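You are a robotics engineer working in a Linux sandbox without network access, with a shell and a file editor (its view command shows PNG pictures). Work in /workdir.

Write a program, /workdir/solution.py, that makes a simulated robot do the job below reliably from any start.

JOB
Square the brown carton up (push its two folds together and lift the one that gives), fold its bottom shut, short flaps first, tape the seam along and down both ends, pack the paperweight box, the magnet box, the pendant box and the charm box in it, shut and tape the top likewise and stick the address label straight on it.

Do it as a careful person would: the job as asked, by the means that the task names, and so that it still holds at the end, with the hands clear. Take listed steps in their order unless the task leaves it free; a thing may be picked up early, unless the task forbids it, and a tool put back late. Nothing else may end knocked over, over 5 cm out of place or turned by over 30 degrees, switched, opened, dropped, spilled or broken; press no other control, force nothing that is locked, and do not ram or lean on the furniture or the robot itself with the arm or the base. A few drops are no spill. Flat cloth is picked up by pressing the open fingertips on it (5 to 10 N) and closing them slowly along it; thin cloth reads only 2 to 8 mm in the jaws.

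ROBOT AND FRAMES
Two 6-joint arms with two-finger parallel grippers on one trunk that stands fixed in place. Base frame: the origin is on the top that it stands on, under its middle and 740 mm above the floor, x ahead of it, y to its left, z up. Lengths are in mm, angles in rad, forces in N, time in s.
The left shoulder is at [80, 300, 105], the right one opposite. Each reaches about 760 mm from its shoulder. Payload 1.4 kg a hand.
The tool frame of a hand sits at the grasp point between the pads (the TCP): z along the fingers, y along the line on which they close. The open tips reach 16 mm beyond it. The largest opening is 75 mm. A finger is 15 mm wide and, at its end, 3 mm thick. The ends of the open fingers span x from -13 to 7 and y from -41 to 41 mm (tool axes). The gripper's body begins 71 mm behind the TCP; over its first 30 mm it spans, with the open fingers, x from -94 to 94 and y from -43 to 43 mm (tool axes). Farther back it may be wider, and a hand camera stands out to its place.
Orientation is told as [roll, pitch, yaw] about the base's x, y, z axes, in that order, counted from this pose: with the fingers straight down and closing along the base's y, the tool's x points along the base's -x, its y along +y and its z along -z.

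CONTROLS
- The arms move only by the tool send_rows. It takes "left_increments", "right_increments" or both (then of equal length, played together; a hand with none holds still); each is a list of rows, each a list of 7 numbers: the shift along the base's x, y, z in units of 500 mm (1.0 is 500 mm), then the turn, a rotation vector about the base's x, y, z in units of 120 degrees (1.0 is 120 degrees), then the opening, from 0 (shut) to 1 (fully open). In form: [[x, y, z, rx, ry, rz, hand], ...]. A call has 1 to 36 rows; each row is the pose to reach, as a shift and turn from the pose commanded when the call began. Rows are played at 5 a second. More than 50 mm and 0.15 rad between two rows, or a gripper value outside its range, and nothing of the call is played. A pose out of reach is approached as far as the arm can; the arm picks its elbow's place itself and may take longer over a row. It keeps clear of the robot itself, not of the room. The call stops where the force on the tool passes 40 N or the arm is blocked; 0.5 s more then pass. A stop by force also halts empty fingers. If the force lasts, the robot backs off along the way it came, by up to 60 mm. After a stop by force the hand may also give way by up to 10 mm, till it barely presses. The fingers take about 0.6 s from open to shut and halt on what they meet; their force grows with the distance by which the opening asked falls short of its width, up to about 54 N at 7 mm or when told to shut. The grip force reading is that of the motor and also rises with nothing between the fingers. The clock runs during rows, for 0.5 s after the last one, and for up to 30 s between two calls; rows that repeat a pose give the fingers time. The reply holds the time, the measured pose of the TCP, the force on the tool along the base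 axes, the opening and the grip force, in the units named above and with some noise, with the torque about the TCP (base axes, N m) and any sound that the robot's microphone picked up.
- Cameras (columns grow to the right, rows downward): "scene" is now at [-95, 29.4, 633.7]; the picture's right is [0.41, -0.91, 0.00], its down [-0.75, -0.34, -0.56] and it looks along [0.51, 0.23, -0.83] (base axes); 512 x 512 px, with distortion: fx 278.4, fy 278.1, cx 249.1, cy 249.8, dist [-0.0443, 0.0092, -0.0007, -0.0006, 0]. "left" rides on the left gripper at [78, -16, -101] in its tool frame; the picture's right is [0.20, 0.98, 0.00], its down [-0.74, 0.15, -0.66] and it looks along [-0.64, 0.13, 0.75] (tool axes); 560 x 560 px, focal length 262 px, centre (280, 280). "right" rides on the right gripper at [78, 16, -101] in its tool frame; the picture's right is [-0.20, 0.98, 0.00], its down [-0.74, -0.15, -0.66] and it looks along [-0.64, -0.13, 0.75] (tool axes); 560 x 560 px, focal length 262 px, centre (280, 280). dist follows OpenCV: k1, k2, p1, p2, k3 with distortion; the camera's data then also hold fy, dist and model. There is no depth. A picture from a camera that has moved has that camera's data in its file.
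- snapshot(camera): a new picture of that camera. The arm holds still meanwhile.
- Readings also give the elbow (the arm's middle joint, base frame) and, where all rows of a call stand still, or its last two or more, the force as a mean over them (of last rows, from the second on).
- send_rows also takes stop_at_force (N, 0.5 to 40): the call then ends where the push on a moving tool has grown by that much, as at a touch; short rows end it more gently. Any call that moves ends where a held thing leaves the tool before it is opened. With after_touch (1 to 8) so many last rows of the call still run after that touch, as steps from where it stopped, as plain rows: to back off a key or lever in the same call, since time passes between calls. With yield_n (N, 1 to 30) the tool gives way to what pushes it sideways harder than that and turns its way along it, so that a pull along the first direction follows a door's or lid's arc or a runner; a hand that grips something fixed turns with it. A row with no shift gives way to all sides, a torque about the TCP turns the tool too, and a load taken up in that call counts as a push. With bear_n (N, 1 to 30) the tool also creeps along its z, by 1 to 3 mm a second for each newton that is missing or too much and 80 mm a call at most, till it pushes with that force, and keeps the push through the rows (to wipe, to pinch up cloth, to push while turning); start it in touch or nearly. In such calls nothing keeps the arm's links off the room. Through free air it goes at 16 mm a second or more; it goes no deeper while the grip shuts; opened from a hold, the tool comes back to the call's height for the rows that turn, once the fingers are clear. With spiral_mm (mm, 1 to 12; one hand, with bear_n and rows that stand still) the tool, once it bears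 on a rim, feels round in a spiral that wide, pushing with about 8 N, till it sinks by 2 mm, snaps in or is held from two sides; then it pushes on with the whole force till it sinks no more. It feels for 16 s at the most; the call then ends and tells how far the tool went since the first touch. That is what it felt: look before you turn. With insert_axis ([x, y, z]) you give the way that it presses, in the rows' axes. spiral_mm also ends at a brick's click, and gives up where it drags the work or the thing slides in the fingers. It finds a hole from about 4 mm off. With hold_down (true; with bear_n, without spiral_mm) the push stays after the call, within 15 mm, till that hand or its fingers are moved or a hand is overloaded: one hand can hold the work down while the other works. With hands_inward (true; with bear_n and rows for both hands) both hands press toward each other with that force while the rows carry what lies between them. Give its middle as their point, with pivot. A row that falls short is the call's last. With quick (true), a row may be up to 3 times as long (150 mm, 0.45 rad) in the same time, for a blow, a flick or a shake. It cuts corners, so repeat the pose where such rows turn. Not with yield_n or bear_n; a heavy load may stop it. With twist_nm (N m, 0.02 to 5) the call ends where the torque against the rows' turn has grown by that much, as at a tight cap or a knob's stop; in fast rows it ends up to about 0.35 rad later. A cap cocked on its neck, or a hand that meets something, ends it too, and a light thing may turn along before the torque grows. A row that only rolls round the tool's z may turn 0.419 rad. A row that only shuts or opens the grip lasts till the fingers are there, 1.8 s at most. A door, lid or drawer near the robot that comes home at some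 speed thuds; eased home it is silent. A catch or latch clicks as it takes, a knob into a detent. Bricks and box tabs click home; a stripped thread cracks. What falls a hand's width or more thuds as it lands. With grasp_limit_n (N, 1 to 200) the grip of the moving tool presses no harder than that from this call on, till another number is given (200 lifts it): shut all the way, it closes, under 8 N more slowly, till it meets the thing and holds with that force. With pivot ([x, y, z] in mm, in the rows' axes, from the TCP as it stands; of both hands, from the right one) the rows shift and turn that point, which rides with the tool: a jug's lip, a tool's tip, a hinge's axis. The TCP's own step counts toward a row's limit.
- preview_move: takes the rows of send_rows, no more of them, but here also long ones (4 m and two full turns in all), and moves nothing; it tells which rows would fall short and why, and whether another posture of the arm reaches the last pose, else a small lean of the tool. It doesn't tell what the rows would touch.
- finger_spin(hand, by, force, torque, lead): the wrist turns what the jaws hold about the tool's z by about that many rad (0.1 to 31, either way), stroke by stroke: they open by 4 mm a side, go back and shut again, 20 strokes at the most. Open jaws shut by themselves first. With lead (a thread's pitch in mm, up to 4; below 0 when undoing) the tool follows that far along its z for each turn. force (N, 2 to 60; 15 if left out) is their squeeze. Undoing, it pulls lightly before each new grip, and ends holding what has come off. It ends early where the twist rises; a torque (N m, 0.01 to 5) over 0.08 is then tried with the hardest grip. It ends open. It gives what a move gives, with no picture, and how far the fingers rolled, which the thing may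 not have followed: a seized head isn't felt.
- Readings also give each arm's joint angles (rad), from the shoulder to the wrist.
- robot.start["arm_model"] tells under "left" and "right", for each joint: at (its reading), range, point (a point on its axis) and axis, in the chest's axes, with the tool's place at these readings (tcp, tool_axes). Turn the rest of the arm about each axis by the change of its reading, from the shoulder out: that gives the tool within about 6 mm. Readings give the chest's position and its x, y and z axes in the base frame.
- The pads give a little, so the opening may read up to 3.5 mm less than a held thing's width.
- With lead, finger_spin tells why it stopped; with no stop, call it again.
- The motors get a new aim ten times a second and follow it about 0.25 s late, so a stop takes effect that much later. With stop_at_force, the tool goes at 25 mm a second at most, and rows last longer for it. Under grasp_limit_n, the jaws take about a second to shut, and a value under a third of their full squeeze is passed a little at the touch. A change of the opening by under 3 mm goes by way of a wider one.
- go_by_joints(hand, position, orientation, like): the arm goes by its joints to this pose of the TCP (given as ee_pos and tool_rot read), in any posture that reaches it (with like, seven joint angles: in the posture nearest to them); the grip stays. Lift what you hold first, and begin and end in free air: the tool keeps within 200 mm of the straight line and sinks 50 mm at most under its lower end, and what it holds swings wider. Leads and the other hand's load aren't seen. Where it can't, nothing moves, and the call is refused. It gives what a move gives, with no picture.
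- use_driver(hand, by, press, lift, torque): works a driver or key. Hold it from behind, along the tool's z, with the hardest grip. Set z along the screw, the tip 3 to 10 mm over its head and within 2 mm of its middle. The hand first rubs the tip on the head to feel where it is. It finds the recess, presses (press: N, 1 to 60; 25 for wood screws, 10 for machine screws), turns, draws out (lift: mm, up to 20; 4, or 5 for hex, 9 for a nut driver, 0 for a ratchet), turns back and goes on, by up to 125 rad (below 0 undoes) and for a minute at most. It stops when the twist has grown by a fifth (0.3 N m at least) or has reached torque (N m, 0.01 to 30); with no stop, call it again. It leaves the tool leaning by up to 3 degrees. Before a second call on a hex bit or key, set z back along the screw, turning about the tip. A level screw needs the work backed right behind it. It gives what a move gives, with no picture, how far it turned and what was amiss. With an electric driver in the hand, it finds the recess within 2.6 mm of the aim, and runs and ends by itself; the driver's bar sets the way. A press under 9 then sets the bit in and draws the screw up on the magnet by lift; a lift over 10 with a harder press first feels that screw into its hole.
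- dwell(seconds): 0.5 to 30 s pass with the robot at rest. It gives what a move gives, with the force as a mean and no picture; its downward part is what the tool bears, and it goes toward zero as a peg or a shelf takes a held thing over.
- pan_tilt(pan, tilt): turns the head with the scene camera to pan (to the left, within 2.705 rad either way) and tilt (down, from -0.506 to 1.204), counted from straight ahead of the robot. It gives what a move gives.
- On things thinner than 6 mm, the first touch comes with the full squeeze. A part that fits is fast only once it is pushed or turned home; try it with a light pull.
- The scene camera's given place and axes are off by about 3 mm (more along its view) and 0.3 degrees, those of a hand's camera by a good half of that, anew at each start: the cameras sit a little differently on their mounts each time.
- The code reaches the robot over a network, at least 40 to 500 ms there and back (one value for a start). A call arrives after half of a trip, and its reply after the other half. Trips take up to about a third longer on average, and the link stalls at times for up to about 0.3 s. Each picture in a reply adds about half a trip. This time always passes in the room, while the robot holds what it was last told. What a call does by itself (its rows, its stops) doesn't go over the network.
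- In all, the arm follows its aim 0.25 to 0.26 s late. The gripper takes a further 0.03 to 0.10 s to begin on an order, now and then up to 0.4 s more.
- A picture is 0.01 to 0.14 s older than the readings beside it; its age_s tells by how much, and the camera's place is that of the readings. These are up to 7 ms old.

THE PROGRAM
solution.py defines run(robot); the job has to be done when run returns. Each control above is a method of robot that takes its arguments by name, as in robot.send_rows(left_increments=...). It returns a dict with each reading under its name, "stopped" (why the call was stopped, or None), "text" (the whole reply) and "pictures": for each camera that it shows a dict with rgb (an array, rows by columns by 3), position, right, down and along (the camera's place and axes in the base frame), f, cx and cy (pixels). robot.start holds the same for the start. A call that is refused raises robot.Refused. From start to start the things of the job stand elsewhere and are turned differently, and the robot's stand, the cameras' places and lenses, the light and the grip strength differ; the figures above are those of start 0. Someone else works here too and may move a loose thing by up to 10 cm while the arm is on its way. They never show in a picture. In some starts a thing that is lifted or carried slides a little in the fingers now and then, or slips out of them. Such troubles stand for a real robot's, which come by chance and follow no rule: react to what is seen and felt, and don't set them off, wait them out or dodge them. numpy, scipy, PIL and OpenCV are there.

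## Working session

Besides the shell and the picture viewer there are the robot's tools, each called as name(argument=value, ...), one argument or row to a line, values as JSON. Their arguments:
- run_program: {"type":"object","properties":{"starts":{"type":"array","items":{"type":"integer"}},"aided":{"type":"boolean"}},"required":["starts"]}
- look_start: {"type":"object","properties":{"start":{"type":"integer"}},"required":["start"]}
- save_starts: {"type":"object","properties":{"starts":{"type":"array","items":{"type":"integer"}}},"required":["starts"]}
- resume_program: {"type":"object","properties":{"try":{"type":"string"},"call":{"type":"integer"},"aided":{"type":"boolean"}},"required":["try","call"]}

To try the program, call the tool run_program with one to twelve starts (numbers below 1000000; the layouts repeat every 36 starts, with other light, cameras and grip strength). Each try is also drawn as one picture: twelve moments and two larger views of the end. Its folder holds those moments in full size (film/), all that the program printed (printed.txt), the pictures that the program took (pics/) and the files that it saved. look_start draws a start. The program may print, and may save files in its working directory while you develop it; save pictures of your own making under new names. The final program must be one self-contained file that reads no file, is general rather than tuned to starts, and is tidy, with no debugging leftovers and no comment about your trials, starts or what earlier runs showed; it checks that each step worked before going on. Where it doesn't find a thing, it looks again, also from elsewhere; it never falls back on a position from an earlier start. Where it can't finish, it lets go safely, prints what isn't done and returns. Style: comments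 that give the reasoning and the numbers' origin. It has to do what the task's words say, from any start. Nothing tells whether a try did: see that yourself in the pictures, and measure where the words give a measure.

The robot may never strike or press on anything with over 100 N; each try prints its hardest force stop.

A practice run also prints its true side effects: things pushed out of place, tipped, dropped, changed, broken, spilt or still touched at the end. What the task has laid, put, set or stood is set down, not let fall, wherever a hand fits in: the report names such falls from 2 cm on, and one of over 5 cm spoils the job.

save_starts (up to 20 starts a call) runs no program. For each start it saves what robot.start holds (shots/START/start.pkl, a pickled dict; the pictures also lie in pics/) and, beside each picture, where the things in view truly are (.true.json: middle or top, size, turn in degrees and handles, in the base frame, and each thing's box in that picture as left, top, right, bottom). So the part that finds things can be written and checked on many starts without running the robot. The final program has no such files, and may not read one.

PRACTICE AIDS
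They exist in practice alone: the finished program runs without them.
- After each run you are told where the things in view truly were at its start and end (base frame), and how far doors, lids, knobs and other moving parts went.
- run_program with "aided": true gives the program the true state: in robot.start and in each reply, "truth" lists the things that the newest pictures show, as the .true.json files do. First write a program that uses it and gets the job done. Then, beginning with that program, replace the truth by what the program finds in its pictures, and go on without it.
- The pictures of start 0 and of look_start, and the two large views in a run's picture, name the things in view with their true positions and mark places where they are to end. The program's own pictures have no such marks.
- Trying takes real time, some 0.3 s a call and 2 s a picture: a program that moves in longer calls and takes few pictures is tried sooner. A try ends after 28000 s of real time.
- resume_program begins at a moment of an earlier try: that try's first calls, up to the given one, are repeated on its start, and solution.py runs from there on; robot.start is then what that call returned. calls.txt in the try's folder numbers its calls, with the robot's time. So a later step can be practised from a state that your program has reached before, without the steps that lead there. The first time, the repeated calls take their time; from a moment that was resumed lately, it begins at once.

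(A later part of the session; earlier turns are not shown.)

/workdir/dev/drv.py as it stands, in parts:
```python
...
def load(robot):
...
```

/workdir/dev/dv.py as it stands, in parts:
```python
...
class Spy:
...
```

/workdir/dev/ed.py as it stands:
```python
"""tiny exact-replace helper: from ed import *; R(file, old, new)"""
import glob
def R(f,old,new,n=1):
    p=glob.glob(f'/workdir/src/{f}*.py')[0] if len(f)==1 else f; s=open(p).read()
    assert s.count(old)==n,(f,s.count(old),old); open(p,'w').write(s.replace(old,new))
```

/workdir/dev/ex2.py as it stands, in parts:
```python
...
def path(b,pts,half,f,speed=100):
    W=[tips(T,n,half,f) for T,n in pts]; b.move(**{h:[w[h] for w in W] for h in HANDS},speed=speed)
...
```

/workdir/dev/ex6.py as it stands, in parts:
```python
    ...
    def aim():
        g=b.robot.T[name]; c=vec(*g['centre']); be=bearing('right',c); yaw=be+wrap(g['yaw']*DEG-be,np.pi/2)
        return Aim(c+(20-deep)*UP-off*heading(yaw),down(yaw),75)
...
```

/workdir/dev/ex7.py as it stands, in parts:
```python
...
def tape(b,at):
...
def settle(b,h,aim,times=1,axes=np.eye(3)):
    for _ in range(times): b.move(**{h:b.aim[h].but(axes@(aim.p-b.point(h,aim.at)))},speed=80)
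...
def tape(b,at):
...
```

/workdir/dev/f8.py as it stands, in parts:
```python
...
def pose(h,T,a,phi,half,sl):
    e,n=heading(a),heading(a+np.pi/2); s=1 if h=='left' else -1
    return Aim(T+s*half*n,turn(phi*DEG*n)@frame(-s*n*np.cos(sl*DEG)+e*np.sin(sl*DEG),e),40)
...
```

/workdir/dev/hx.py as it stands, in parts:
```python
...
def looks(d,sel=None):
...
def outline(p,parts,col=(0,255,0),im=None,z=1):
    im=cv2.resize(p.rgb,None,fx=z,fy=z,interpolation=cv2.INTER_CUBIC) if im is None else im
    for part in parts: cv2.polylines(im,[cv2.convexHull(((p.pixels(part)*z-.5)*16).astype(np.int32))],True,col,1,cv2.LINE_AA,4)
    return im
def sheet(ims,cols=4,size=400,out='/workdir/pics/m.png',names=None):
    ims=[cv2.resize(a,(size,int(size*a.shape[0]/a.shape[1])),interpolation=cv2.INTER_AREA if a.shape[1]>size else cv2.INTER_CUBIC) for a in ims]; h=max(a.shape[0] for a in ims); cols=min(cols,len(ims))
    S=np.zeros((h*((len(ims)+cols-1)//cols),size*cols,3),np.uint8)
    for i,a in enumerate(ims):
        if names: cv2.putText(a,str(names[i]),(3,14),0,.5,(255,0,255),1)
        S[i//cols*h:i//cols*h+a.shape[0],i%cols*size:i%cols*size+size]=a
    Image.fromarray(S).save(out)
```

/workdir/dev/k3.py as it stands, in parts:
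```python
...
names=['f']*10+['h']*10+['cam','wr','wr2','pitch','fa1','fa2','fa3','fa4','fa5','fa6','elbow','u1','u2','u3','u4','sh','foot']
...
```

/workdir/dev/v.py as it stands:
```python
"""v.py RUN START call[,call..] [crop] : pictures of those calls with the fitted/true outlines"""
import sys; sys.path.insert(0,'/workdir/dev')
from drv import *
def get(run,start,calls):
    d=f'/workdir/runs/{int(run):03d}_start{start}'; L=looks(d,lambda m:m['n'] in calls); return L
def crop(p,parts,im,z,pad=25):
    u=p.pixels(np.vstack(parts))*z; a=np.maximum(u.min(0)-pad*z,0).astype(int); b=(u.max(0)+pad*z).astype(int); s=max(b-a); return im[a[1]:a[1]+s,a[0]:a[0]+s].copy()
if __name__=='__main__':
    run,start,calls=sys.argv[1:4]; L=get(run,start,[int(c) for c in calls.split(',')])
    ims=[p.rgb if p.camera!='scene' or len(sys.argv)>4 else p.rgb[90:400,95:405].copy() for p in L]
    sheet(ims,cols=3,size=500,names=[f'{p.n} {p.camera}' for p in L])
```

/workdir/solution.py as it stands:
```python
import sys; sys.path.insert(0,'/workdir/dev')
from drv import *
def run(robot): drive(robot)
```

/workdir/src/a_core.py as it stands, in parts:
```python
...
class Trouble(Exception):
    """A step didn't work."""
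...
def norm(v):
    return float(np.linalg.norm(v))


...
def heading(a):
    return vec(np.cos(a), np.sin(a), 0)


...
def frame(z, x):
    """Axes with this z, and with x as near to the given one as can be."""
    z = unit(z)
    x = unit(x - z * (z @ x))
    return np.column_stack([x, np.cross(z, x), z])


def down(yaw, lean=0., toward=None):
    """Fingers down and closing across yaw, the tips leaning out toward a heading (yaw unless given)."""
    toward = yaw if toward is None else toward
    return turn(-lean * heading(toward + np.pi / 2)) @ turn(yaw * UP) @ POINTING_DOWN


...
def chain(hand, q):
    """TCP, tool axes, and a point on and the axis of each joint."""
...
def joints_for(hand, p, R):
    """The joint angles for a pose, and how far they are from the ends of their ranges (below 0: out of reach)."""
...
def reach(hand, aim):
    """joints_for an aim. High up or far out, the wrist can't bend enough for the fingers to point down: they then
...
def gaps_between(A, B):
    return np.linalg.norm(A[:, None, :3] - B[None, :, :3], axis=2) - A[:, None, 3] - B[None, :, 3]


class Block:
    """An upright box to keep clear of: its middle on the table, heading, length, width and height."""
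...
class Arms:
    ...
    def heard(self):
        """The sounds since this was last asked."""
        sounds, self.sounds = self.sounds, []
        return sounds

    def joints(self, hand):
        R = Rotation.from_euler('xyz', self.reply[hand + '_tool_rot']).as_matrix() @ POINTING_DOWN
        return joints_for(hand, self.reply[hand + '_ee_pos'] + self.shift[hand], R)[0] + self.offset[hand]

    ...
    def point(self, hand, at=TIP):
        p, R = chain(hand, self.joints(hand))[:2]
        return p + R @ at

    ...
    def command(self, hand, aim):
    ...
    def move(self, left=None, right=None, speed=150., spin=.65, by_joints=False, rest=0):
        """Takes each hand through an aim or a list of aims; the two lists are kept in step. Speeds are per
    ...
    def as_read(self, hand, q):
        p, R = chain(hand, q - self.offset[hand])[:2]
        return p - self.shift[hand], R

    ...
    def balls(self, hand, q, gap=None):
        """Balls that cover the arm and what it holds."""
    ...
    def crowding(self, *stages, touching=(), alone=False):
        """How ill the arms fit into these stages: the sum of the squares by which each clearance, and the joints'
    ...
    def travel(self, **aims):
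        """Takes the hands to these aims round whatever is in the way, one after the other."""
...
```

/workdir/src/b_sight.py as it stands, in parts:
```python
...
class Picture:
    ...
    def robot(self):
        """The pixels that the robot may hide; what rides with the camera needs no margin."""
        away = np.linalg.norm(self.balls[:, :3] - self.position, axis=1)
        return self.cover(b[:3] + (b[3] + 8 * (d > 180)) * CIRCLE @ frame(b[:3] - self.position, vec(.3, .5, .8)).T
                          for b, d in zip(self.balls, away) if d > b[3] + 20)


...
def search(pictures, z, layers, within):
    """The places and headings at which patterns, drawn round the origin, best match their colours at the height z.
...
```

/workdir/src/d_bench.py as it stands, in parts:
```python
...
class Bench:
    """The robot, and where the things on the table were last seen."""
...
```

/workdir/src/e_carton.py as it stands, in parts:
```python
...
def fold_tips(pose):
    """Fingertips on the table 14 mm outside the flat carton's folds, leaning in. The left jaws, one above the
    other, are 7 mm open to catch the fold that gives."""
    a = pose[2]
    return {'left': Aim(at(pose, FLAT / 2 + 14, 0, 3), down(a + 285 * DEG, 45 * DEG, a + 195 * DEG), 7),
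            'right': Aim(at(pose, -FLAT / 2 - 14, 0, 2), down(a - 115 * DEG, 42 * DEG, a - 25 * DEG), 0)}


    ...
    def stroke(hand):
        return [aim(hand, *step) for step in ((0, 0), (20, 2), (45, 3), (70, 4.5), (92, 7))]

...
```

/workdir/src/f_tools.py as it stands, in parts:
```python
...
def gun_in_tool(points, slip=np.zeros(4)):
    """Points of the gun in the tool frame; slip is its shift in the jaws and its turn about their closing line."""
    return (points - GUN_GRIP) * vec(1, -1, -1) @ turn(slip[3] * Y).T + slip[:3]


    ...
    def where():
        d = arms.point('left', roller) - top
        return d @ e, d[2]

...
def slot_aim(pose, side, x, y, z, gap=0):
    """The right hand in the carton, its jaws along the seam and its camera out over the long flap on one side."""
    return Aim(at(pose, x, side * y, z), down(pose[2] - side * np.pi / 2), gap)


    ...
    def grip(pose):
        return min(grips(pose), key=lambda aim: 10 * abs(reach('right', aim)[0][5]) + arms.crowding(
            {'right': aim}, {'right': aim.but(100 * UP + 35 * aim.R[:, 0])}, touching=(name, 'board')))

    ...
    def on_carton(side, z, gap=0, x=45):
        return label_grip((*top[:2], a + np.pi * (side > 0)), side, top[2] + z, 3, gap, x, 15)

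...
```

View /workdir/pics/m.png

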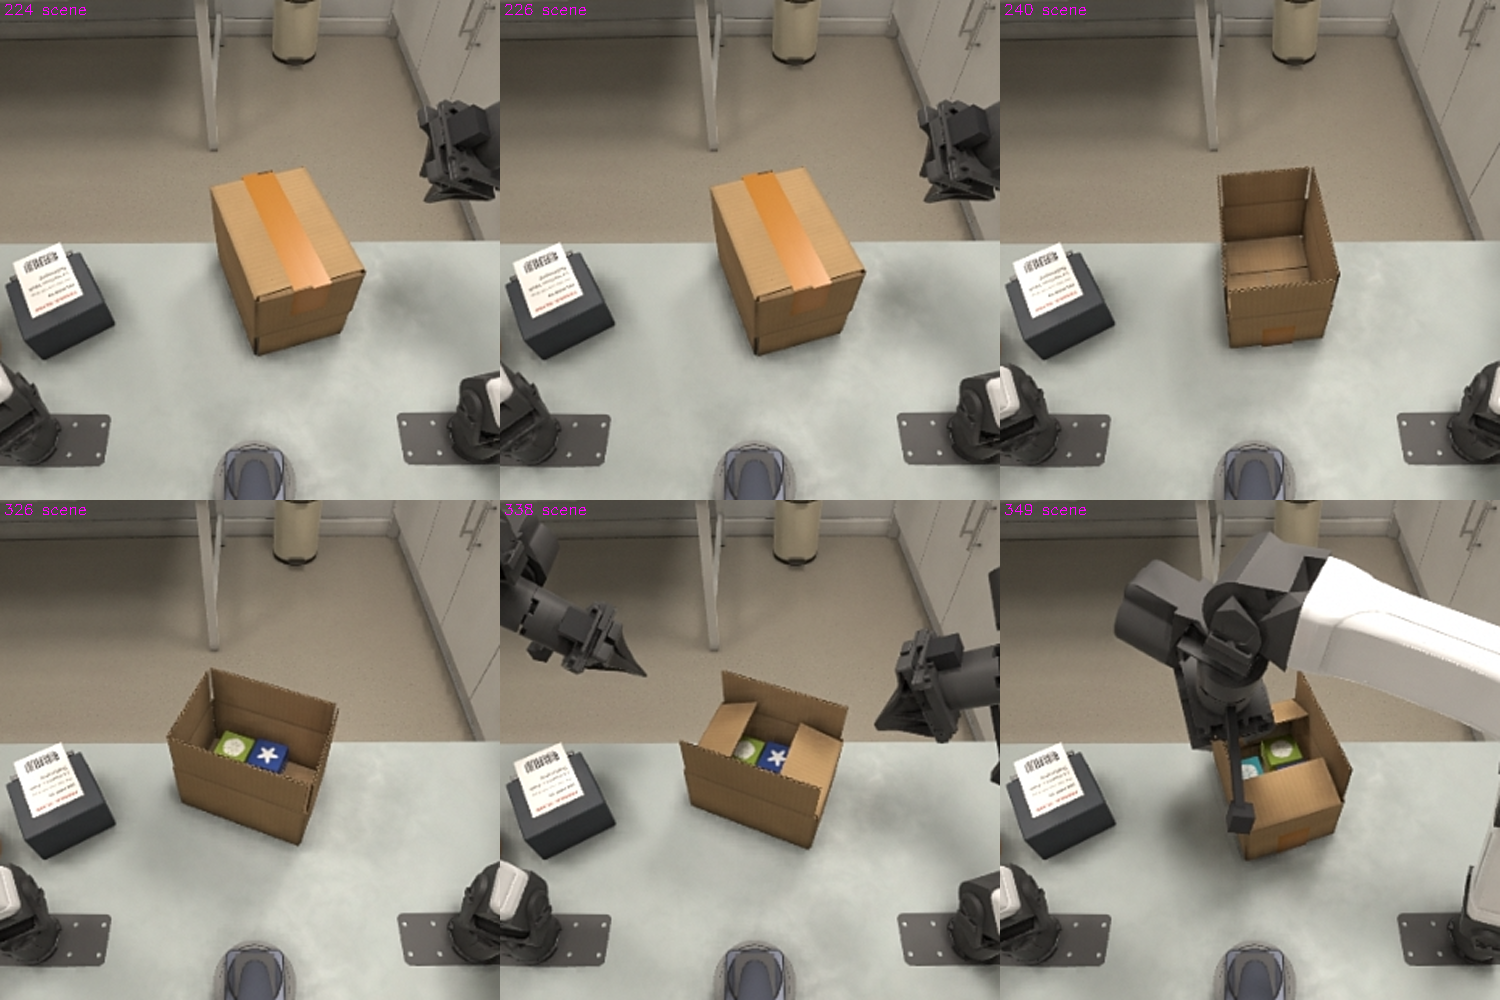

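```bash
cd /workdir && for r in 059 067 074; do for d in runs/${r}_*; do f=$d/log.txt; [ -f $f ] || f=$d/printed.txt; echo "## $d"; grep -n -B7 -A2 "snap" $f | cut -c1-170 | head -14; done; done
```

```text
## runs/059_start13
14-CHECKPOINT down call 190 t 252.7
15-beta 35 [110.   2. -69.] []
16-   BOX [313. -60. 121.] ex [97. 25. -0.] ez [  -0.   -0. -100.] th 88 bb=90 fb=90 lb=90 rb=90
17-     roller-C [114. -21.  -9.] beta 34 tilt 90 model [113.  -7. -16.] off [-2.  2. -5.] F [11.6  0.2 -2.9] Fr [-0.5 -1.2 14.1] 
18-beta 42 [109.   2. -67.] []
19-   BOX [313. -60. 121.] ex [97. 25. -0.] ez [  -0.    0. -100.] th 88 bb=90 fb=90 lb=90 rb=90
20-     roller-C [114. -22.  -8.] beta 42 tilt 90 model [113.  -8. -14.] off [-3.  2. -3.] F [ 7.4  0.4 -3.6] Fr [-1.3 -0.9 14.2] 
21:  >> 197 heard: snap
22:beta 50 [110.   3. -65.] ['heard: snap']
23-   BOX [313. -60. 121.] ex [97. 25. -0.] ez [  -0.   -0. -100.] th 88 bb=90 fb=90 lb=90 rb=90
24-     roller-C [115. -20.  -7.] beta 50 tilt 91 model [114.  -8. -13.] off [-2.  3. -1.] F [11.3 -0.7 -1.9] Fr [-1.1 -0.9 13.3] 
## runs/067_start13
9--65 [110.   1. -57.] [] [ 7.3  0.4 -0.9]
10--88 [110.   1. -79.] [] [ 3.9  2.1 -3. ]
11-   BOX [315. -62. 121.] ex [97. 23. -0.] ez [  -0.    0. -100.] th 88 bb=90 fb=90 rb=90
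12-     roller-C [115.   1. -20.] beta 32 tilt 92 model [112.  -3. -27.] off [-1.  1.  9.] F [ 3.9  2.1 -3. ] Fr [-4.6 -1.4 15.1] 
13-beta 42 [111.   3. -84.] []
14-beta 48 [109.   4. -74.] []
15-beta 54 [114.   2. -67.] []
16:  >> 193 heard: snap
17:['heard: snap']
18-   BOX [313. -60. 121.] ex [97. 24. -0.] ez [  -0.    0. -100.] th 88 bb=90 fb=90 rb=90
19-     roller-C [140.  -3. 120.] beta 63 tilt 92 model [140.  -8. 107.] off [1. 2. 4.] F [-6.7  2.5 -9. ] Fr [-1.  -1.3 13.4] 
## runs/074_start13
28-   end [94.  3.  1.] ['heard: rip'] [-4.9  0.6  0.2]
29-   BOX [303. -46.  52.] ex [-96. -27.  -0.] ez [ -0.   0. 100.] th 88 bt=90 ft=90 lt=90 rt=90
30-   round [134.  -4. -24.] [] [-4.   0.7 -3.2]
31-  >> 388 heard: rip
32-   press [111.   2. -21.] ['heard: rip'] [ 8.6  1.8 -2.5]
33-   gun in tool [ 39. -20.   8.] [-55.  -5.   9.] 90 1
34-   roller [179.  32.   7.] nose [100.   1.  -1.]
35:  >> 390 heard: rip, snap, rip
36:   down [110.  -1. -76.] ['heard: rip, snap, rip'] [ 5.3  1.6 -1.6]
37-   42 [110.   2. -81.] [] [ 8.9  2.4 -4.4]
38-   48 [110.   2. -77.] [] [ 8.7  2.  -3.8]
39:  >> 393 heard: snap
40:   54 [113.   0. -69.] ['heard: snap'] [12.3  2.7 -1.2]
41-   off [140.   0.  43.] [] [ 1.8 -0.8 -5.1]
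```

```bash
cd /workdir && cat > dev/k4.py <<'E'
import sys; sys.path.insert(0,'/workdir/dev')
from v import *
L=looks('/workdir/runs/085_start2')[-3:]
ims=[]
for p in L:
    im=cv2.resize(p.rgb,None,fx=2,fy=2,interpolation=cv2.INTER_CUBIC)
    if p.camera=='scene':
        for b in p.balls:
            d=norm(b[:3]-p.position)
            if d>b[3]+20: outline(p,[b[:3]+b[3]*CIRCLE@frame(b[:3]-p.position,vec(.3,.5,.8)).T],im=im,z=2)
    ims.append(im)
sheet(ims[:1]+[np.array(Image.open(sorted(glob.glob('/workdir/runs/085_start2/film/*'))[-1]).convert('RGB'))],cols=2,size=900)
E
python3 dev/k4.py; tail -8 runs/085_start2/calls.txt | cut -c1-400
```

```text
200 289.1 s snapshot
201 291.3 s send_rows
202 292.1 s send_rows
203 294.5 s send_rows
204 296.1 s send_rows
205 296.2 s snapshot
206 296.4 s snapshot
207 296.5 s snapshot
```

View /workdir/pics/m.png

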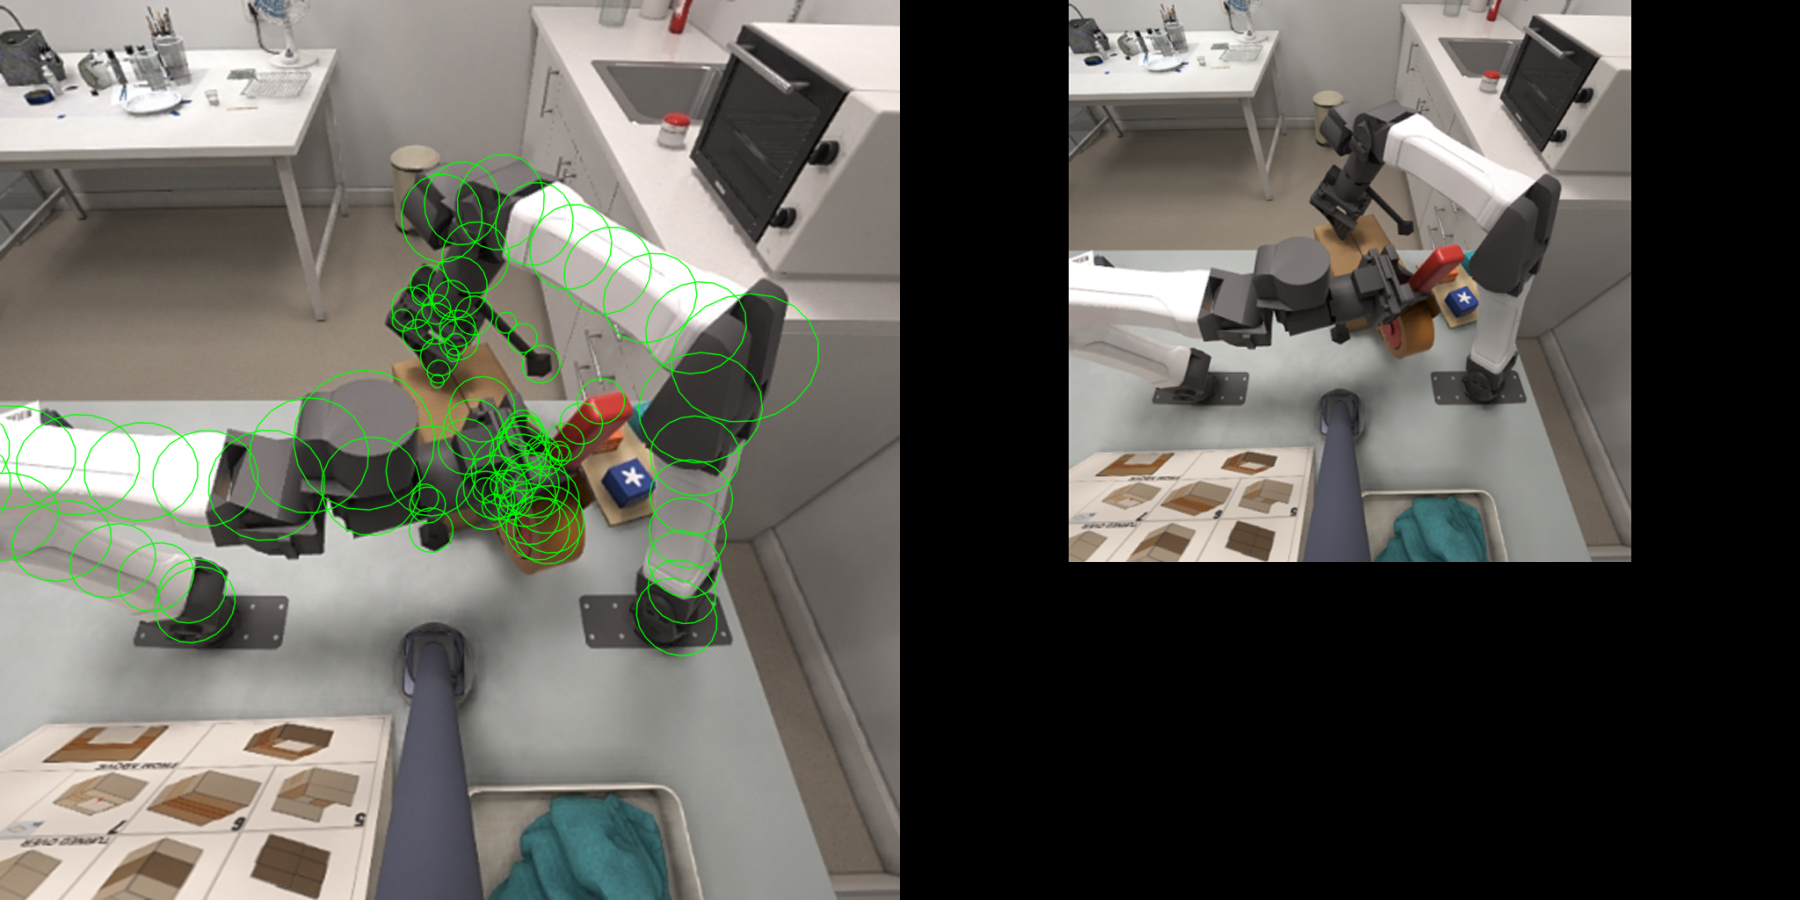

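```bash
cd /workdir && cat > dev/k5.py <<'E'
from k3 import *
A.load['left']=(4.5,vec(45,0,0))
def t2(pose,H,hx=60,yaw=50,lean=25,toward=None,pitch=100,force=16):
    top=vec(*pose[:2],H); a=pose[2]*DEG; e=heading(a); n=heading(a+np.pi/2); roller=gun_in_tool(GUN_ROLLER); wall=116
    hold=Aim(top+hx*e,down(a+yaw*DEG,lean*DEG,None if toward is None else a+toward*DEG),52,-force*UP-2.6*e,at=vec(7,0,16))
    qr=A.command('right',hold); R=A.balls('right',qr,52); out=[]
    for x,z,p,f in [(-wall,-58,pitch,6.5*e),(-wall,-10,pitch,6.5*e),(-wall,16,pitch,4.5*e+2*UP),(-wall+60,12,92,e-8*UP)]:
        g=Aim(top+x*e+z*UP,frame(-n,-np.cos(p*DEG)*e-np.sin(p*DEG)*UP),0,f,at=roller)
        ql=A.command('left',g); L=A.balls('left',ql,20); G=gaps_between(L,R); i,j=np.unravel_index(G.argmin(),G.shape)
        gun=chain('left',ql); GB=np.c_[gun[0]+GUN_BALLS[:,:3]@gun[1].T,GUN_BALLS[:,3]]; G2=gaps_between(GB,R); 
        out.append(f'{G.min():.0f}({names[i]}/{names[j]}) gun {G2.min():.0f}({G2.min(1).argmin()}/{names[G2.min(0).argmin()]})')
    print(pose,H,hx,yaw,lean,toward,*out,round(reach('right',hold)[1],2))
if __name__=='__main__':
    t2((301,-41,19),174); t2((298,-41,18),174); t2((303,-46,16),104); t2((295,-30,15),174)
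E
python3 dev/k5.py; grep -h -E "meet|leant" runs/*/log.txt | cut -c1-200 | sort | uniq | tail -30
```

```text
(301, -41, 19) 174 60 50 25 None 65(f/elbow) gun 32(9/f) 46(f/fa4) gun 24(9/h) 52(f/fa4) gun 29(6/elbow) 45(f/fa2) gun 14(14/fa3) 0.29
(298, -41, 18) 174 60 50 25 None 69(f/fa3) gun 32(9/f) 49(f/fa3) gun 24(9/h) 56(f/fa4) gun 32(9/cam) 47(f/fa2) gun 17(14/fa3) 0.3
(303, -46, 16) 104 60 50 25 None 90(f/fa3) gun 21(8/f) 60(f/fa3) gun 13(9/h) 53(f/fa4) gun 30(9/cam) 59(f/fa2) gun 17(15/fa3) 0.6
(295, -30, 15) 174 60 50 25 None 75(f/fa3) gun 33(9/f) 59(f/fa3) gun 24(9/h) 69(f/fa4) gun 33(9/cam) 50(f/fa2) gun 26(14/fa3) 0.31
  >> 15 the right upper arm leant on something, up to 5 N
  >> 17 left hand out of reach, approached as far as the arm can: row 1 (row 1: the arm would meet the other arm; short by 13.0 mm and 0.087 rad) | the right upper arm leant on something, up to 9 N
  >> 18 the right upper arm leant on something, up to 6 N
  >> 204 left hand out of reach, approached as far as the arm can: row 5 (row 5: the arm would meet the other arm; short by 10.0 mm and 0.0 rad) | the right forearm leant on something, up to 5 N
  >> 222 the left wrist leant on something, up to 7 N
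  >> 224 the left wrist leant on something, up to 9 N
  >> 375 the right forearm leant on something, up to 7 N | heard: rip
  >> 376 the right forearm leant on something, up to 7 N | heard: rip, rip
  >> 49 the right upper arm leant on something, up to 6 N
  >> 5 the left upper arm leant on something, up to 19 N
  >> 55 left hand out of reach, approached as far as the arm can: row 6 (row 6: the arm would meet the robot's body; short by 12.0 mm and 0.052 rad) | the left wrist leant on something, up to 8 N
  >> 58 the left wrist leant on something, up to 8 N
  >> 80 right hand out of reach, approached as far as the arm can: row 4 (row 4: the arm would meet the robot's body; short by 25.0 mm and 0.0 rad)
FAILED tape:201 roll_tape:149 move:282 play:319 Trouble: a move ended early (left hand out of reach, approached as far as the arm can: row 5 (row 5: the arm would meet the other arm; short by 10.0 mm 
dv.Trouble: a move ended early (left hand out of reach, approached as far as the arm can: row 1 (row 1: the arm would meet the other arm; short by 13.0 mm and 0.087 rad))
dv.Trouble: a move ended early (right hand out of reach, approached as far as the arm can: row 4 (row 4: the arm would meet the robot's body; short by 25.0 mm and 0.0 rad))
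```

```bash
cd /workdir && cat dev/dv.py | head -60 && cat > dev/ex8.py <<'E'
from drv import *
import re
def run(robot):
    sys.stdout=open('log.txt','w',buffering=1)
    b=Bench(Spy(robot)); A=b.arms; A.blocks['unknown'] = Block((300, 0), 0, 440, 1700, 80)
    A.move(**{h: A.aim[h].but(50 * UP) for h in HANDS}); A.travel(**PARK)
    top=vec(301,-41,174); a=19*DEG; e=heading(a); n=heading(a+np.pi/2); roller=gun_in_tool(GUN_ROLLER)
    hold=Aim(top+60*e,down(a+50*DEG,25*DEG),52,at=vec(7,0,16))
    R=frame(-n,-np.cos(100*DEG)*e-np.sin(100*DEG)*UP)
    A.travel(right=hold,left=Aim(vec(133,-99,337)+90*Y,R,0,at=0*X))
    p0,R0=A.as_read('left',A.sent['left']); out=[]
    for dz in (-120,-80,-40,0,40,80):
        line=[]
        for dx in (-40,0,40,80,120):
            rows=[[dx/500,-k*5/500,dz/500,0,0,0,0] for k in range(36)]
            t=robot.preview_move(left_increments=rows)['text']
            if not out and not line: print(t)
            m=re.search(r'row (\d+): the arm would meet the other',t) or re.search(r'(\d+)[^\n]*other arm',t)
            if m:
                k=int(m.group(1))-1; q=joints_for('left',p0+vec(dx,-5*k,dz),R0)[0]; G=gaps_between(A.balls('left',q,0),A.balls('right',A.joints('right'),52)); i,j=np.unravel_index(G.argmin(),G.shape)
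                line.append(f'{(p0+vec(dx,-5*k,dz)).round()} {G.min():.0f}:{i}/{j}')
            else: line.append('none '+t[:80].replace('\n','|'))
        print(*line); out.append(line)
    print(chain('right',A.joints('right'))[2].round())
E
echo "import sys; sys.path.insert(0,'/workdir/dev')
from ex8 import *" > solution.py
```

```text
"""dev harness: loads src/*.py into this namespace; checkpoints, truth"""
import glob,pickle,sys,os,time,traceback
for _f in sorted(glob.glob('/workdir/src/[a-z]_*.py')): exec(compile(open(_f).read(),_f,'exec'),globals())
np.set_printoptions(precision=1,suppress=True,linewidth=220)
class Spy:
    def __init__(s,robot,n=0,T=None):
        s._r=robot; s.start=robot.start; s.Refused=robot.Refused; s.n=n; s.T=T or {}; s.fresh={}; s.note(robot.start)
    def note(s,r):
        if r.get('pictures') or r is s.start:
            s.fresh={t['name'].replace('brown carton ',''):t for t in r.get('truth',[]) or []}; s.T.update(s.fresh)
    def __getattr__(s,name):
        def f(**kw):
            r=getattr(s._r,name)(**kw); s.n+=1; s.note(r)
            ex=[l for l in r['text'].split('\n') if l and not l.startswith(('time','left_','right_','chest','head pan','left joints','right joints','stops so')) and 'changed by as much' not in l and name!='snapshot']
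            if ex: print('  >>',s.n,' | '.join(ex)[:300])
            return r
        return f
def begin(robot,cls,resume=None):
    sys.stdout=open('log.txt','w',buffering=1)
    if resume:
        d=glob.glob(f'/workdir/runs/{int(resume[0]):03d}_*')[0]
        st=pickle.load(open(f'{d}/ck_{resume[1]}.pkl','rb'))
        spy=Spy(robot,st.pop('_n'),st.pop('_T')); b=cls.__new__(cls); b.__dict__.update(dict(offset={h:np.zeros(6) for h in HANDS},held=dict.fromkeys(HANDS,np.zeros((0,4))),blocks={},shift={h:np.zeros(3) for h in HANDS})); b.__dict__.update(st); b.robot=spy; BASE.update({h:NOMINAL_BASE[h]+b.shift[h] for h in HANDS})
    else: b=cls(Spy(robot))
    return b
def ck(b,name):
    d={k:v for k,v in b.__dict__.items() if k!='robot' and not callable(v)}; d['_n']=b.robot.n; d['_T']=b.robot.T
    pickle.dump(d,open(f'ck_{name}.pkl','wb')); print('CHECKPOINT',name,'call',b.robot.n,'t',b.reply['time'])
def show(b,*hs,tag=''):
    for h in hs or HANDS:
        a=b.aim[h]; p=b.point(h,a.at)
        print(f' [{b.robot.n}] {tag} {h[0]} at',p,'off',p-a.p,turn_of(b.axes(h)@a.R.T)/DEG,'F',b.force(h),'gap',b.gap(h))
def snap(b,cam='scene'): return b.robot.snapshot(camera=cam)['pictures'][cam]
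def angles(b,tag='',cam='scene'):
    snap(b,cam); T=b.robot.fresh
    c=T.get('brown carton',{})
    print('   ANG',tag,' '.join(''.join(x[0] for x in k.split()[:2])+f"={t['now']:.0f}" for k,t in sorted(T.items()) if 'now' in t),'| front',c.get('centre'),c.get('yaw'),c.get('tilt'),'inside',T.get('inside',{}).get('top'),T.get('inside',{}).get('yaw'))
def tr(b,*names,cam='scene'):
    if cam: snap(b,cam)
    for k,t in b.robot.fresh.items():
        if any(n in k for n in names): print('   ',k,{a:v for a,v in t.items() if a not in('name','box','size','moves','shut_open')})
def guard(f):
    def g(robot):
        try: f(robot)
        except Exception: traceback.print_exc(file=sys.stdout)
    return g
def fixcam(c,h,off,q=None):
    """hand picture's camera corrected by joint offsets (tool pose recovered from the camera's own data)"""
    s=1 if h=='left' else -1
    M=np.column_stack([unit(vec(s*.2,.98,0)),unit(vec(-.74,s*.15,-.66)),unit(vec(-.64,s*.13,.75))]); M=Rotation.from_matrix(M).as_matrix()
    A=np.column_stack([c['right'],c['down'],c['along']]); R=A@M.T; o=vec(78,-16*s,-101); p=np.array(c['position'])-R@o
    q=joints_for(h,p,R)[0]; p2,R2=chain(h,q+off)[:2]; A2=R2@M
    return dict(c,position=p2+R2@o,right=A2[:,0],down=A2[:,1],along=A2[:,2])
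```

run_program(
  starts=[13],
)

```text
start 13: the program ran to its end; ended at 18 s after 35 calls; force stops 0; side effects: none; picture: runs/086_start13/film.png
truly, at the start (base frame, mm): brown carton middle [247.0, -187.0, 2.0], turned 98.0 degrees; paperweight box middle [182.0, -502.0, 28.0], turned -129.0 degrees; brown carton inside top [292.0, -181.0, 74.0], turned 98.0 degrees; magnet box middle [115.0, -576.0, 28.0], turned -137.0 degrees; pendant box middle [257.0, -568.0, 28.0], turned -134.0 degrees; charm box middle [190.0, -643.0, 28.0], turned -126.0 degrees; address label middle [277.0, 312.0, 75.0], turned 121.0 degrees; brown carton left bottom flap middle [333.0, -205.0, 8.0], turned to 0.0 degrees (shut 90.0, open 0.0); label feeder middle [254.0, 299.0, 38.0], turned 121.0 degrees; brown carton front bottom flap middle [333.0, -175.0, 2.0], turned to 0.0 degrees (shut 90.0, open 0.0); brown carton left wall middle [252.0, -217.0, 8.0], turned to 2.0 degrees (shut 90.0, open 0.0); brown carton left top flap middle [170.0, -229.0, 8.0], turned to 0.0 degrees (shut 90.0, open 0.0); brown carton front top flap middle [162.0, -199.0, 2.0], turned to 0.0 degrees (shut 90.0, open 0.0); red tape gun middle [208.0, 115.0, 29.0], turned -175.0 degrees; brown carton back bottom flap middle [313.0, -37.0, 11.0], turned to 0.0 degrees (shut 90.0, open 0.0); brown carton back wall middle [228.0, -49.0, 11.0], turned to 178.0 degrees (shut 90.0, open 0.0)
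truly, at the end (base frame, mm): paperweight box middle [182.0, -502.0, 28.0], turned -129.0 degrees; brown carton inside top [292.0, -181.0, 74.0], turned 98.0 degrees; magnet box middle [115.0, -576.0, 28.0], turned -137.0 degrees; pendant box middle [257.0, -568.0, 28.0], turned -134.0 degrees; charm box middle [190.0, -643.0, 28.0], turned -126.0 degrees; address label middle [277.0, 312.0, 75.0], turned 121.0 degrees; brown carton back bottom flap middle [313.0, -37.0, 11.0], turned to 0.0 degrees (shut 90.0, open 0.0); brown carton back wall middle [228.0, -49.0, 11.0], turned to 178.0 degrees (shut 90.0, open 0.0); brown carton front bottom flap middle [333.0, -175.0, 2.0], turned to 0.0 degrees (shut 90.0, open 0.0); brown carton left bottom flap middle [333.0, -205.0, 8.0], turned to 0.0 degrees (shut 90.0, open 0.0); red tape gun middle [208.0, 115.0, 29.0], turned -175.0 degrees; brown carton back top flap middle [142.0, -61.0, 11.0], turned to 0.0 degrees (shut 90.0, open 0.0); brown carton left wall middle [252.0, -217.0, 8.0], turned to 2.0 degrees (shut 90.0, open 0.0); brown carton front top flap middle [162.0, -199.0, 2.0], turned to 0.0 degrees (shut 90.0, open 0.0); brown carton left top flap middle [170.0, -229.0, 8.0], turned to 0.0 degrees (shut 90.0, open 0.0); label feeder middle [254.0, 299.0, 38.0], turned 121.0 degrees
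truly, parts that move: brown carton left bottom flap turns from 90 (shut) to 0 (open) degrees: 0 at the start, 0 to 0 on the way, 0 at the end; brown carton front bottom flap turns from 90 (shut) to 0 (open) degrees: 0 at the start, 0 to 0 on the way, 0 at the end; brown carton left wall turns from 90 (shut) to 0 (open) degrees: 2 at the start, 2 to 2 on the way, 2 at the end; brown carton left top flap turns from 90 (shut) to 0 (open) degrees: 0 at the start, 0 to 0 on the way, 0 at the end; brown carton front top flap turns from 90 (shut) to 0 (open) degrees: 0 at the start, 0 to 0 on the way, 0 at the end; brown carton back bottom flap turns from 90 (shut) to 0 (open) degrees: 0 at the start, 0 to 0 on the way, 0 at the end; brown carton back wall turns from 90 (shut) to 0 (open) degrees: 178 at the start, 178 to 178 on the way, 178 at the end; brown carton back top flap turns from 90 (shut) to 0 (open) degrees: 0 at the start, 0 to 0 on the way, 0 at the end
```

```bash
cd /workdir && cat runs/086_start13/log.txt | cut -c1-700
```

```text
every row is in reach
none every row is in reach none every row is in reach none every row is in reach none every row is in reach none every row is in reach
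none every row is in reach none every row is in reach none every row is in reach none every row is in reach none every row is in reach
none every row is in reach [ 133. -179.  297.] 9:5/31 [ 173. -184.  297.] 15:6/30 none every row is in reach [ 253. -174.  297.] 1:15/25
[  93. -174.  337.] 13:0/30 [ 133. -159.  337.] 9:5/30 [ 173. -164.  337.] 11:5/30 [ 213. -174.  337.] 1:3/27 [ 253. -149.  337.] -5:3/25
[  93. -149.  377.] 35:0/30 [ 133. -129.  377.] 40:5/30 [ 173. -149.  377.] 8:0/27 [ 213. -134.  377.] 1:1/26 [ 253. -109.  377.] -0:1/25
[  93. -139.  417.] 41:0/29 [ 133. -124.  417.] 36:0/27 [ 173. -134.  417.] 1:0/27 [ 213. -104.  417.] -0:0/26 [253. -64. 417.] 2:0/24
[[  60. -300.  105.]
 [  75. -287.  105.]
 [ 143. -228.  353.]
 [ 323.  -70.  430.]
 [ 345.  -51.  362.]
 [ 345.  -51.  362.]]
```

```bash
cd /workdir && python3 - <<'E'
import sys; sys.path.insert(0,'dev')
from ed import *
R('a',"""        arm += [(*(pitch - t * forearm), 34) for t in (.17, .34, .5, .67, .84)] + [(*(pitch - forearm), 46), (*elbow, 46)]
""","""        arm += [(*(pitch - t * forearm), r) for t, r in ((.17, 34), (.34, 34), (.5, 36), (.67, 40), (.84, 62), (1, 46))] + [(*elbow, 46)]
""")
E
cat > dev/k6.py <<'E'
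from k5 import *
t2((301,-41,19),174); t2((298,-41,18),174)
for H in (174,104):
  for pose in ((298,-38,16),):
    for yaw,lean,to,p in ((50,25,None,100),(50,35,None,100),(50,42,None,100),(50,42,65,100),(40,42,65,100),(40,45,75,100),(60,42,None,100),(70,42,None,100),(50,42,None,95)): t2(pose,H,yaw=yaw,lean=lean,toward=to,pitch=p)
E
python3 dev/k6.py
```

```text
(301, -41, 19) 174 60 50 25 None 53(f/fa5) gun 31(14/fa5) 31(f/fa5) gun 24(9/h) 32(f/fa5) gun 10(4/fa5) 45(f/fa2) gun 12(14/fa3) 0.29
(298, -41, 18) 174 60 50 25 None 57(f/fa5) gun 32(9/f) 35(f/fa5) gun 24(9/h) 36(f/fa5) gun 15(4/fa5) 47(f/fa2) gun 15(14/fa3) 0.3
(298, -38, 16) 174 60 50 25 None 61(f/fa5) gun 32(8/f) 42(f/fa5) gun 23(9/h) 44(f/fa5) gun 21(4/fa5) 49(f/fa2) gun 19(14/fa3) 0.3
(298, -38, 16) 174 60 50 35 None 75(f/fa2) gun 9(9/f) 61(f/fa3) gun 3(9/h) 64(f/fa5) gun 35(9/h) 50(f/fa1) gun 15(9/f) 0.57
(298, -38, 16) 174 60 50 42 None 76(f/fa2) gun -5(9/f) 67(f/fa2) gun -1(9/h) 80(f/fa3) gun 34(9/h) 45(f/pitch) gun 7(9/f) 0.74
(298, -38, 16) 174 60 50 42 65 94(f/fa3) gun 20(9/f) 77(f/fa5) gun 22(9/h) 76(f/fa5) gun 48(9/h) 75(f/fa1) gun 27(9/f) 0.59
(298, -38, 16) 174 60 40 42 65 94(f/fa5) gun 30(9/f) 78(f/fa5) gun 29(9/h) 77(f/fa5) gun 54(9/h) 79(f/fa2) gun 35(9/f) 0.58
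(298, -38, 16) 174 60 40 45 75 93(f/fa5) gun 46(9/f) 79(f/fa5) gun 49(9/h) 81(f/fa5) gun 57(4/fa5) 92(f/fa3) gun 51(9/f) 0.48
(298, -38, 16) 174 60 60 42 None 85(f/fa2) gun 1(9/f) 76(f/fa2) gun 9(9/h) 78(f/fa5) gun 39(9/h) 60(f/fa1) gun 14(9/f) 0.66
(298, -38, 16) 174 60 70 42 None 92(f/fa3) gun 10(9/f) 76(f/fa5) gun 18(9/f) 74(f/fa5) gun 46(9/h) 72(f/fa1) gun 22(9/f) 0.54
(298, -38, 16) 174 60 50 42 None 66(f/fa1) gun -6(9/f) 62(f/fa2) gun -4(9/h) 80(f/fa2) gun 33(9/h) 45(f/pitch) gun 7(9/f) 0.74
(298, -38, 16) 104 60 50 25 None 91(f/fa3) gun 22(9/f) 61(f/fa3) gun 14(9/h) 44(f/fa5) gun 31(9/cam) 61(f/fa2) gun 18(15/fa3) 0.6
(298, -38, 16) 104 60 50 35 None 86(f/fa2) gun -0(9/f) 64(f/fa2) gun -5(9/h) 61(f/fa3) gun 29(9/h) 52(f/pitch) gun 10(9/f) 0.85
(298, -38, 16) 104 60 50 42 None 79(f/fa1) gun -14(9/f) 66(f/fa2) gun -7(9/h) 70(f/fa3) gun 25(9/h) 45(f/pitch) gun 5(9/f) 1.02
(298, -38, 16) 104 60 50 42 65 105(f/fa2) gun 11(9/f) 87(f/fa3) gun 15(9/h) 74(f/fa5) gun 41(9/h) 79(f/pitch) gun 21(9/f) 0.87
(298, -38, 16) 104 60 40 42 65 110(f/fa2) gun 20(9/f) 91(f/fa3) gun 20(9/h) 75(f/fa5) gun 46(9/h) 86(f/fa1) gun 28(9/f) 0.86
(298, -38, 16) 104 60 40 45 75 120(f/fa5) gun 37(9/f) 93(f/fa5) gun 40(9/h) 78(f/fa5) gun 63(9/h) 103(f/fa2) gun 44(9/f) 0.76
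(298, -38, 16) 104 60 60 42 None 92(f/fa1) gun -8(9/f) 75(f/fa2) gun 3(9/h) 74(f/fa5) gun 33(9/h) 59(f/pitch) gun 11(9/f) 0.94
(298, -38, 16) 104 60 70 42 None 103(f/fa2) gun 1(9/f) 85(f/fa3) gun 11(9/f) 72(f/fa5) gun 39(9/h) 75(f/pitch) gun 18(9/f) 0.82
(298, -38, 16) 104 60 50 42 None 66(f/pitch) gun -17(9/f) 60(f/fa1) gun -10(9/h) 69(f/fa2) gun 23(9/h) 45(f/pitch) gun 5(9/f) 1.02
```

```bash
cd /workdir
python3 - <<'E'
import sys; sys.path.insert(0,'dev')
from ed import *
R('f',"down(a + yaw * DEG, 25 * DEG), gap, -force * UP","down(a + yaw * DEG, 36 * DEG), gap, -force * UP")
R('f',"""    arms.move(left=gun(far, -85, 28, -7 * e), speed=40)
    z = where()[1]

    # Raising the handle brings the blade onto the tape.
    for pitch in (42, 48, 54, 60, 66):
        arms.heard()
        arms.move(left=gun(far, z, pitch, -7 * e), speed=40)
        if 'snap' in arms.sounds:
            break
    arms.move(left=gun(far, z, 45), right=hold)
""","""    arms.move(left=[gun(far, -82, 28, -7 * e), gun(far, -67, 44, -7 * e)], speed=40)

    # From a pitch of 51 degrees on the blade is on the tape. The roller comes up a little, or the roll would bear
    # on the carton's edge instead.
    for z, pitch, force in ((-62, 52, 7), (-58, 56, 8), (-53, 60, 9), (-48, 65, 10), (-56, 50, 10)):
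        arms.heard()
        arms.move(left=gun(far, z, pitch, -force * e), speed=40, rest=1)
        if 'snap' in arms.sounds:
            break
    arms.move(left=gun(far, z, 45), right=hold)
""")
R('f',"""    \"\"\"Two goods go along each long wall. The second pushes the first to the far end, which leaves the near end
    free for overbending its short flap.\"\"\"""","""    \"\"\"Two goods go along each long wall, as far toward the far end as the gripper's body allows. That leaves
    the near end free for overbending its short flap.\"\"\"""")
R('f',"((25, 25), (-42, -5))","((30, 50), (-30, -12))")
R('f',"slot_aim(pose, side, x0, 46, 38), slot_aim(pose, side, x1, 46, 38)]","slot_aim(pose, side, x1, 45, 54), slot_aim(pose, side, x1, 45, 38)]")
R('f',"for x, z in ((25, 40), (-42, 40), (0, 150))","for x, z in ((50, 40), (-30, 85), (0, 150))")
R('e',"def fold_tips(pose):","def fold_tips(pose, lean=42):")
R('e',"down(a - 115 * DEG, 42 * DEG, a - 25 * DEG), 0)}","down(a - 115 * DEG, lean * DEG, a - 25 * DEG), 0)}")
R('e',"tips, u = fold_tips(pose), heading(pose[2])","tips, u = fold_tips(pose, 12), heading(pose[2])")
R('e',"""    # The right finger, just brushing the table, slides the carton till its other fold is between the left jaws.
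    arms.move(left=left.but(push=-2 * UP), right=[right.but(5 * UP), right.but(10 * u + UP), right.but(36 * u, push=-.5 * UP)], speed=50)
    back = right.but(p=vec(*arms.point('right')[:2], right.p[2]))
    arms.move(right=[back.but(-3 * u), back.but(-2 * u, push=-5 * UP), back.but(push=2 * u - 5 * UP)])
    left, right = (tips[h].but(p=arms.point(h)) for h in HANDS)
""","""    # The right finger slides the carton till its other fold is between the left jaws. It stands steeply for that,
    # or it would dig into the table, and only then leans out of the rising wall's way.
    arms.move(left=left.but(push=-2 * UP), right=[right.but(push=-1.5 * UP), right.but(36 * u, push=u - 1.5 * UP)], speed=50)
    tips = fold_tips(pose)
    arms.move(right=tips['right'].but(p=arms.point('right'), push=2 * u - 5 * UP), rest=1)
    left, right = (tips[h].but(p=arms.point(h)) for h in HANDS)
""")
R('e',"""    def stroke(hand):
        return [aim(hand, *step) for step in ((0, 0), (20, 2), (45, 3), (70, 4.5), (92, 7))]

    if bench.packed:
""","""    def fold(*hands):
        \"\"\"Halfway first, which bends the arm by no more than 14 N if the flap jams on a short one.\"\"\"
        arms.move(**{h: [aim(h, *step) for step in ((0, 0), (20, 2), (58, 3.5))] for h in hands}, speed=70)
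        if max(norm(arms.point(h) - arms.aim[h].p) for h in hands) > 24:
            arms.move(**{h: aim(h, 0, off=30) for h in hands})
            raise Trouble('a long flap jams on a short one')
        arms.move(**{h: [aim(h, 72, 4.5), aim(h, 92, 7)] for h in hands}, speed=70, rest=1)

    if bench.packed:
""")
R('e',"""        arms.move(left=[above.but(-50 * UP - 6 * n), astride.but(10 * n), astride], speed=70)
        arms.move(right=stroke('right'), left=[astride, astride.but(push=-2 * UP - 1.5 * n)] + [astride], speed=70)
        arms.move(left=[above.but(-70 * UP - 7 * n), above])
        arms.travel(left=aim('left', 0, off=25))
        arms.move(left=stroke('left'), speed=70, rest=1)
    else:
        arms.travel(**{h: aim(h, 0, off=28) for h in HANDS})
        arms.move(**{h: stroke(h) for h in HANDS}, speed=70, rest=1)
""","""        arms.move(left=[above.but(-50 * UP - 6 * n), astride.but(10 * n), astride], speed=70)
        try:
            fold('right')
        finally:
            arms.move(left=[above.but(-70 * UP - 7 * n), above])
        arms.travel(left=aim('left', 0, off=25))
        fold('left')
    else:
        arms.travel(**{h: aim(h, 0, off=28) for h in HANDS})
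        fold(*HANDS)
""")
R('f',"""        return pitch + arms.crowding(*({'left': aim} for aim in (grip, grip.but(-45 * grip.R[:, 0]), grip.but(100 * UP), on_carton(side, 22))),
                                     touching=('label', 'carton'), alone=True)
""","""        aims = grip, grip.but(-15 * grip.R[:, 0]), grip.but(-15 * grip.R[:, 0] + 50 * UP).back(45), grip.but(140 * UP), on_carton(side, 22)
        return pitch + arms.crowding(*({'left': aim} for aim in aims), touching=('label', 'carton'), alone=True)
""")
R('f',"for p in (22, 30, 38))","for p in (22, 30, 38, 14))")
R('f',"""pitch, 30, 92)
    arms.travel(right=PARK['right'], left=grip.back(30).but(60 * UP))""","""pitch, 30, 62)
    arms.travel(right=PARK['right'], left=grip.back(45).but(50 * UP))""")
R('f',"""    extra = arms.settle(left=grip.but(45 * heading(pose[2])))['left']
    arms.settle(left=grip.but(extra * UP), speed=50)
""","""    extra = arms.settle(left=grip.but(15 * heading(pose[2])).back(40))['left']
    arms.move(left=grip.but(15 * heading(pose[2]) + extra * UP), speed=60)
    arms.settle(left=grip.but(extra * UP), speed=50)
""")
E
cat dev/ex7.py | sed -n '/def label/,$p' | head -60; for n in 1 2 5 7; do python3 dev/plan.py $n 99 2>&1 | head -1 | cut -c1-400 & done; wait
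```

```text
tumble [('left', 195, 33, 0, -30), ('left', 195, 33, 0, -50), ('left', 210, 35, 0, -50), ('left', 210, 36, 0, -30), ('right', 150, 36, 0, -30)]
tumble [('left', 195, 29, 0, -30), ('left', 195, 29, 0, -50), ('left', 210, 38, 0, -50), ('left', 210, 39, 0, -30), ('right', 135, 161, 0, -30)]
tumble [('left', 195, 33, 0, -42), ('left', 195, 33, 0, -22), ('right', 150, 36, 0, -22), ('left', 210, 36, 0, -42), ('left', 210, 42, 0, -22)]
tumble [('left', 195, 33, 0, -30), ('left', 195, 33, 0, -50), ('left', 210, 35, 0, -50), ('left', 210, 36, 0, -30), ('right', 150, 36, 0, -30)]
```

```bash
cd /workdir && echo "import sys; sys.path.insert(0,'/workdir/dev')
from drv import *
def run(robot): drive(robot)" > solution.py; (OMP_NUM_THREADS=1 python3 dev/plan.py $(seq 0 35) 2>&1 | grep -v ^tumble > /tmp/mock.txt &)
```

```text
(no output)
```

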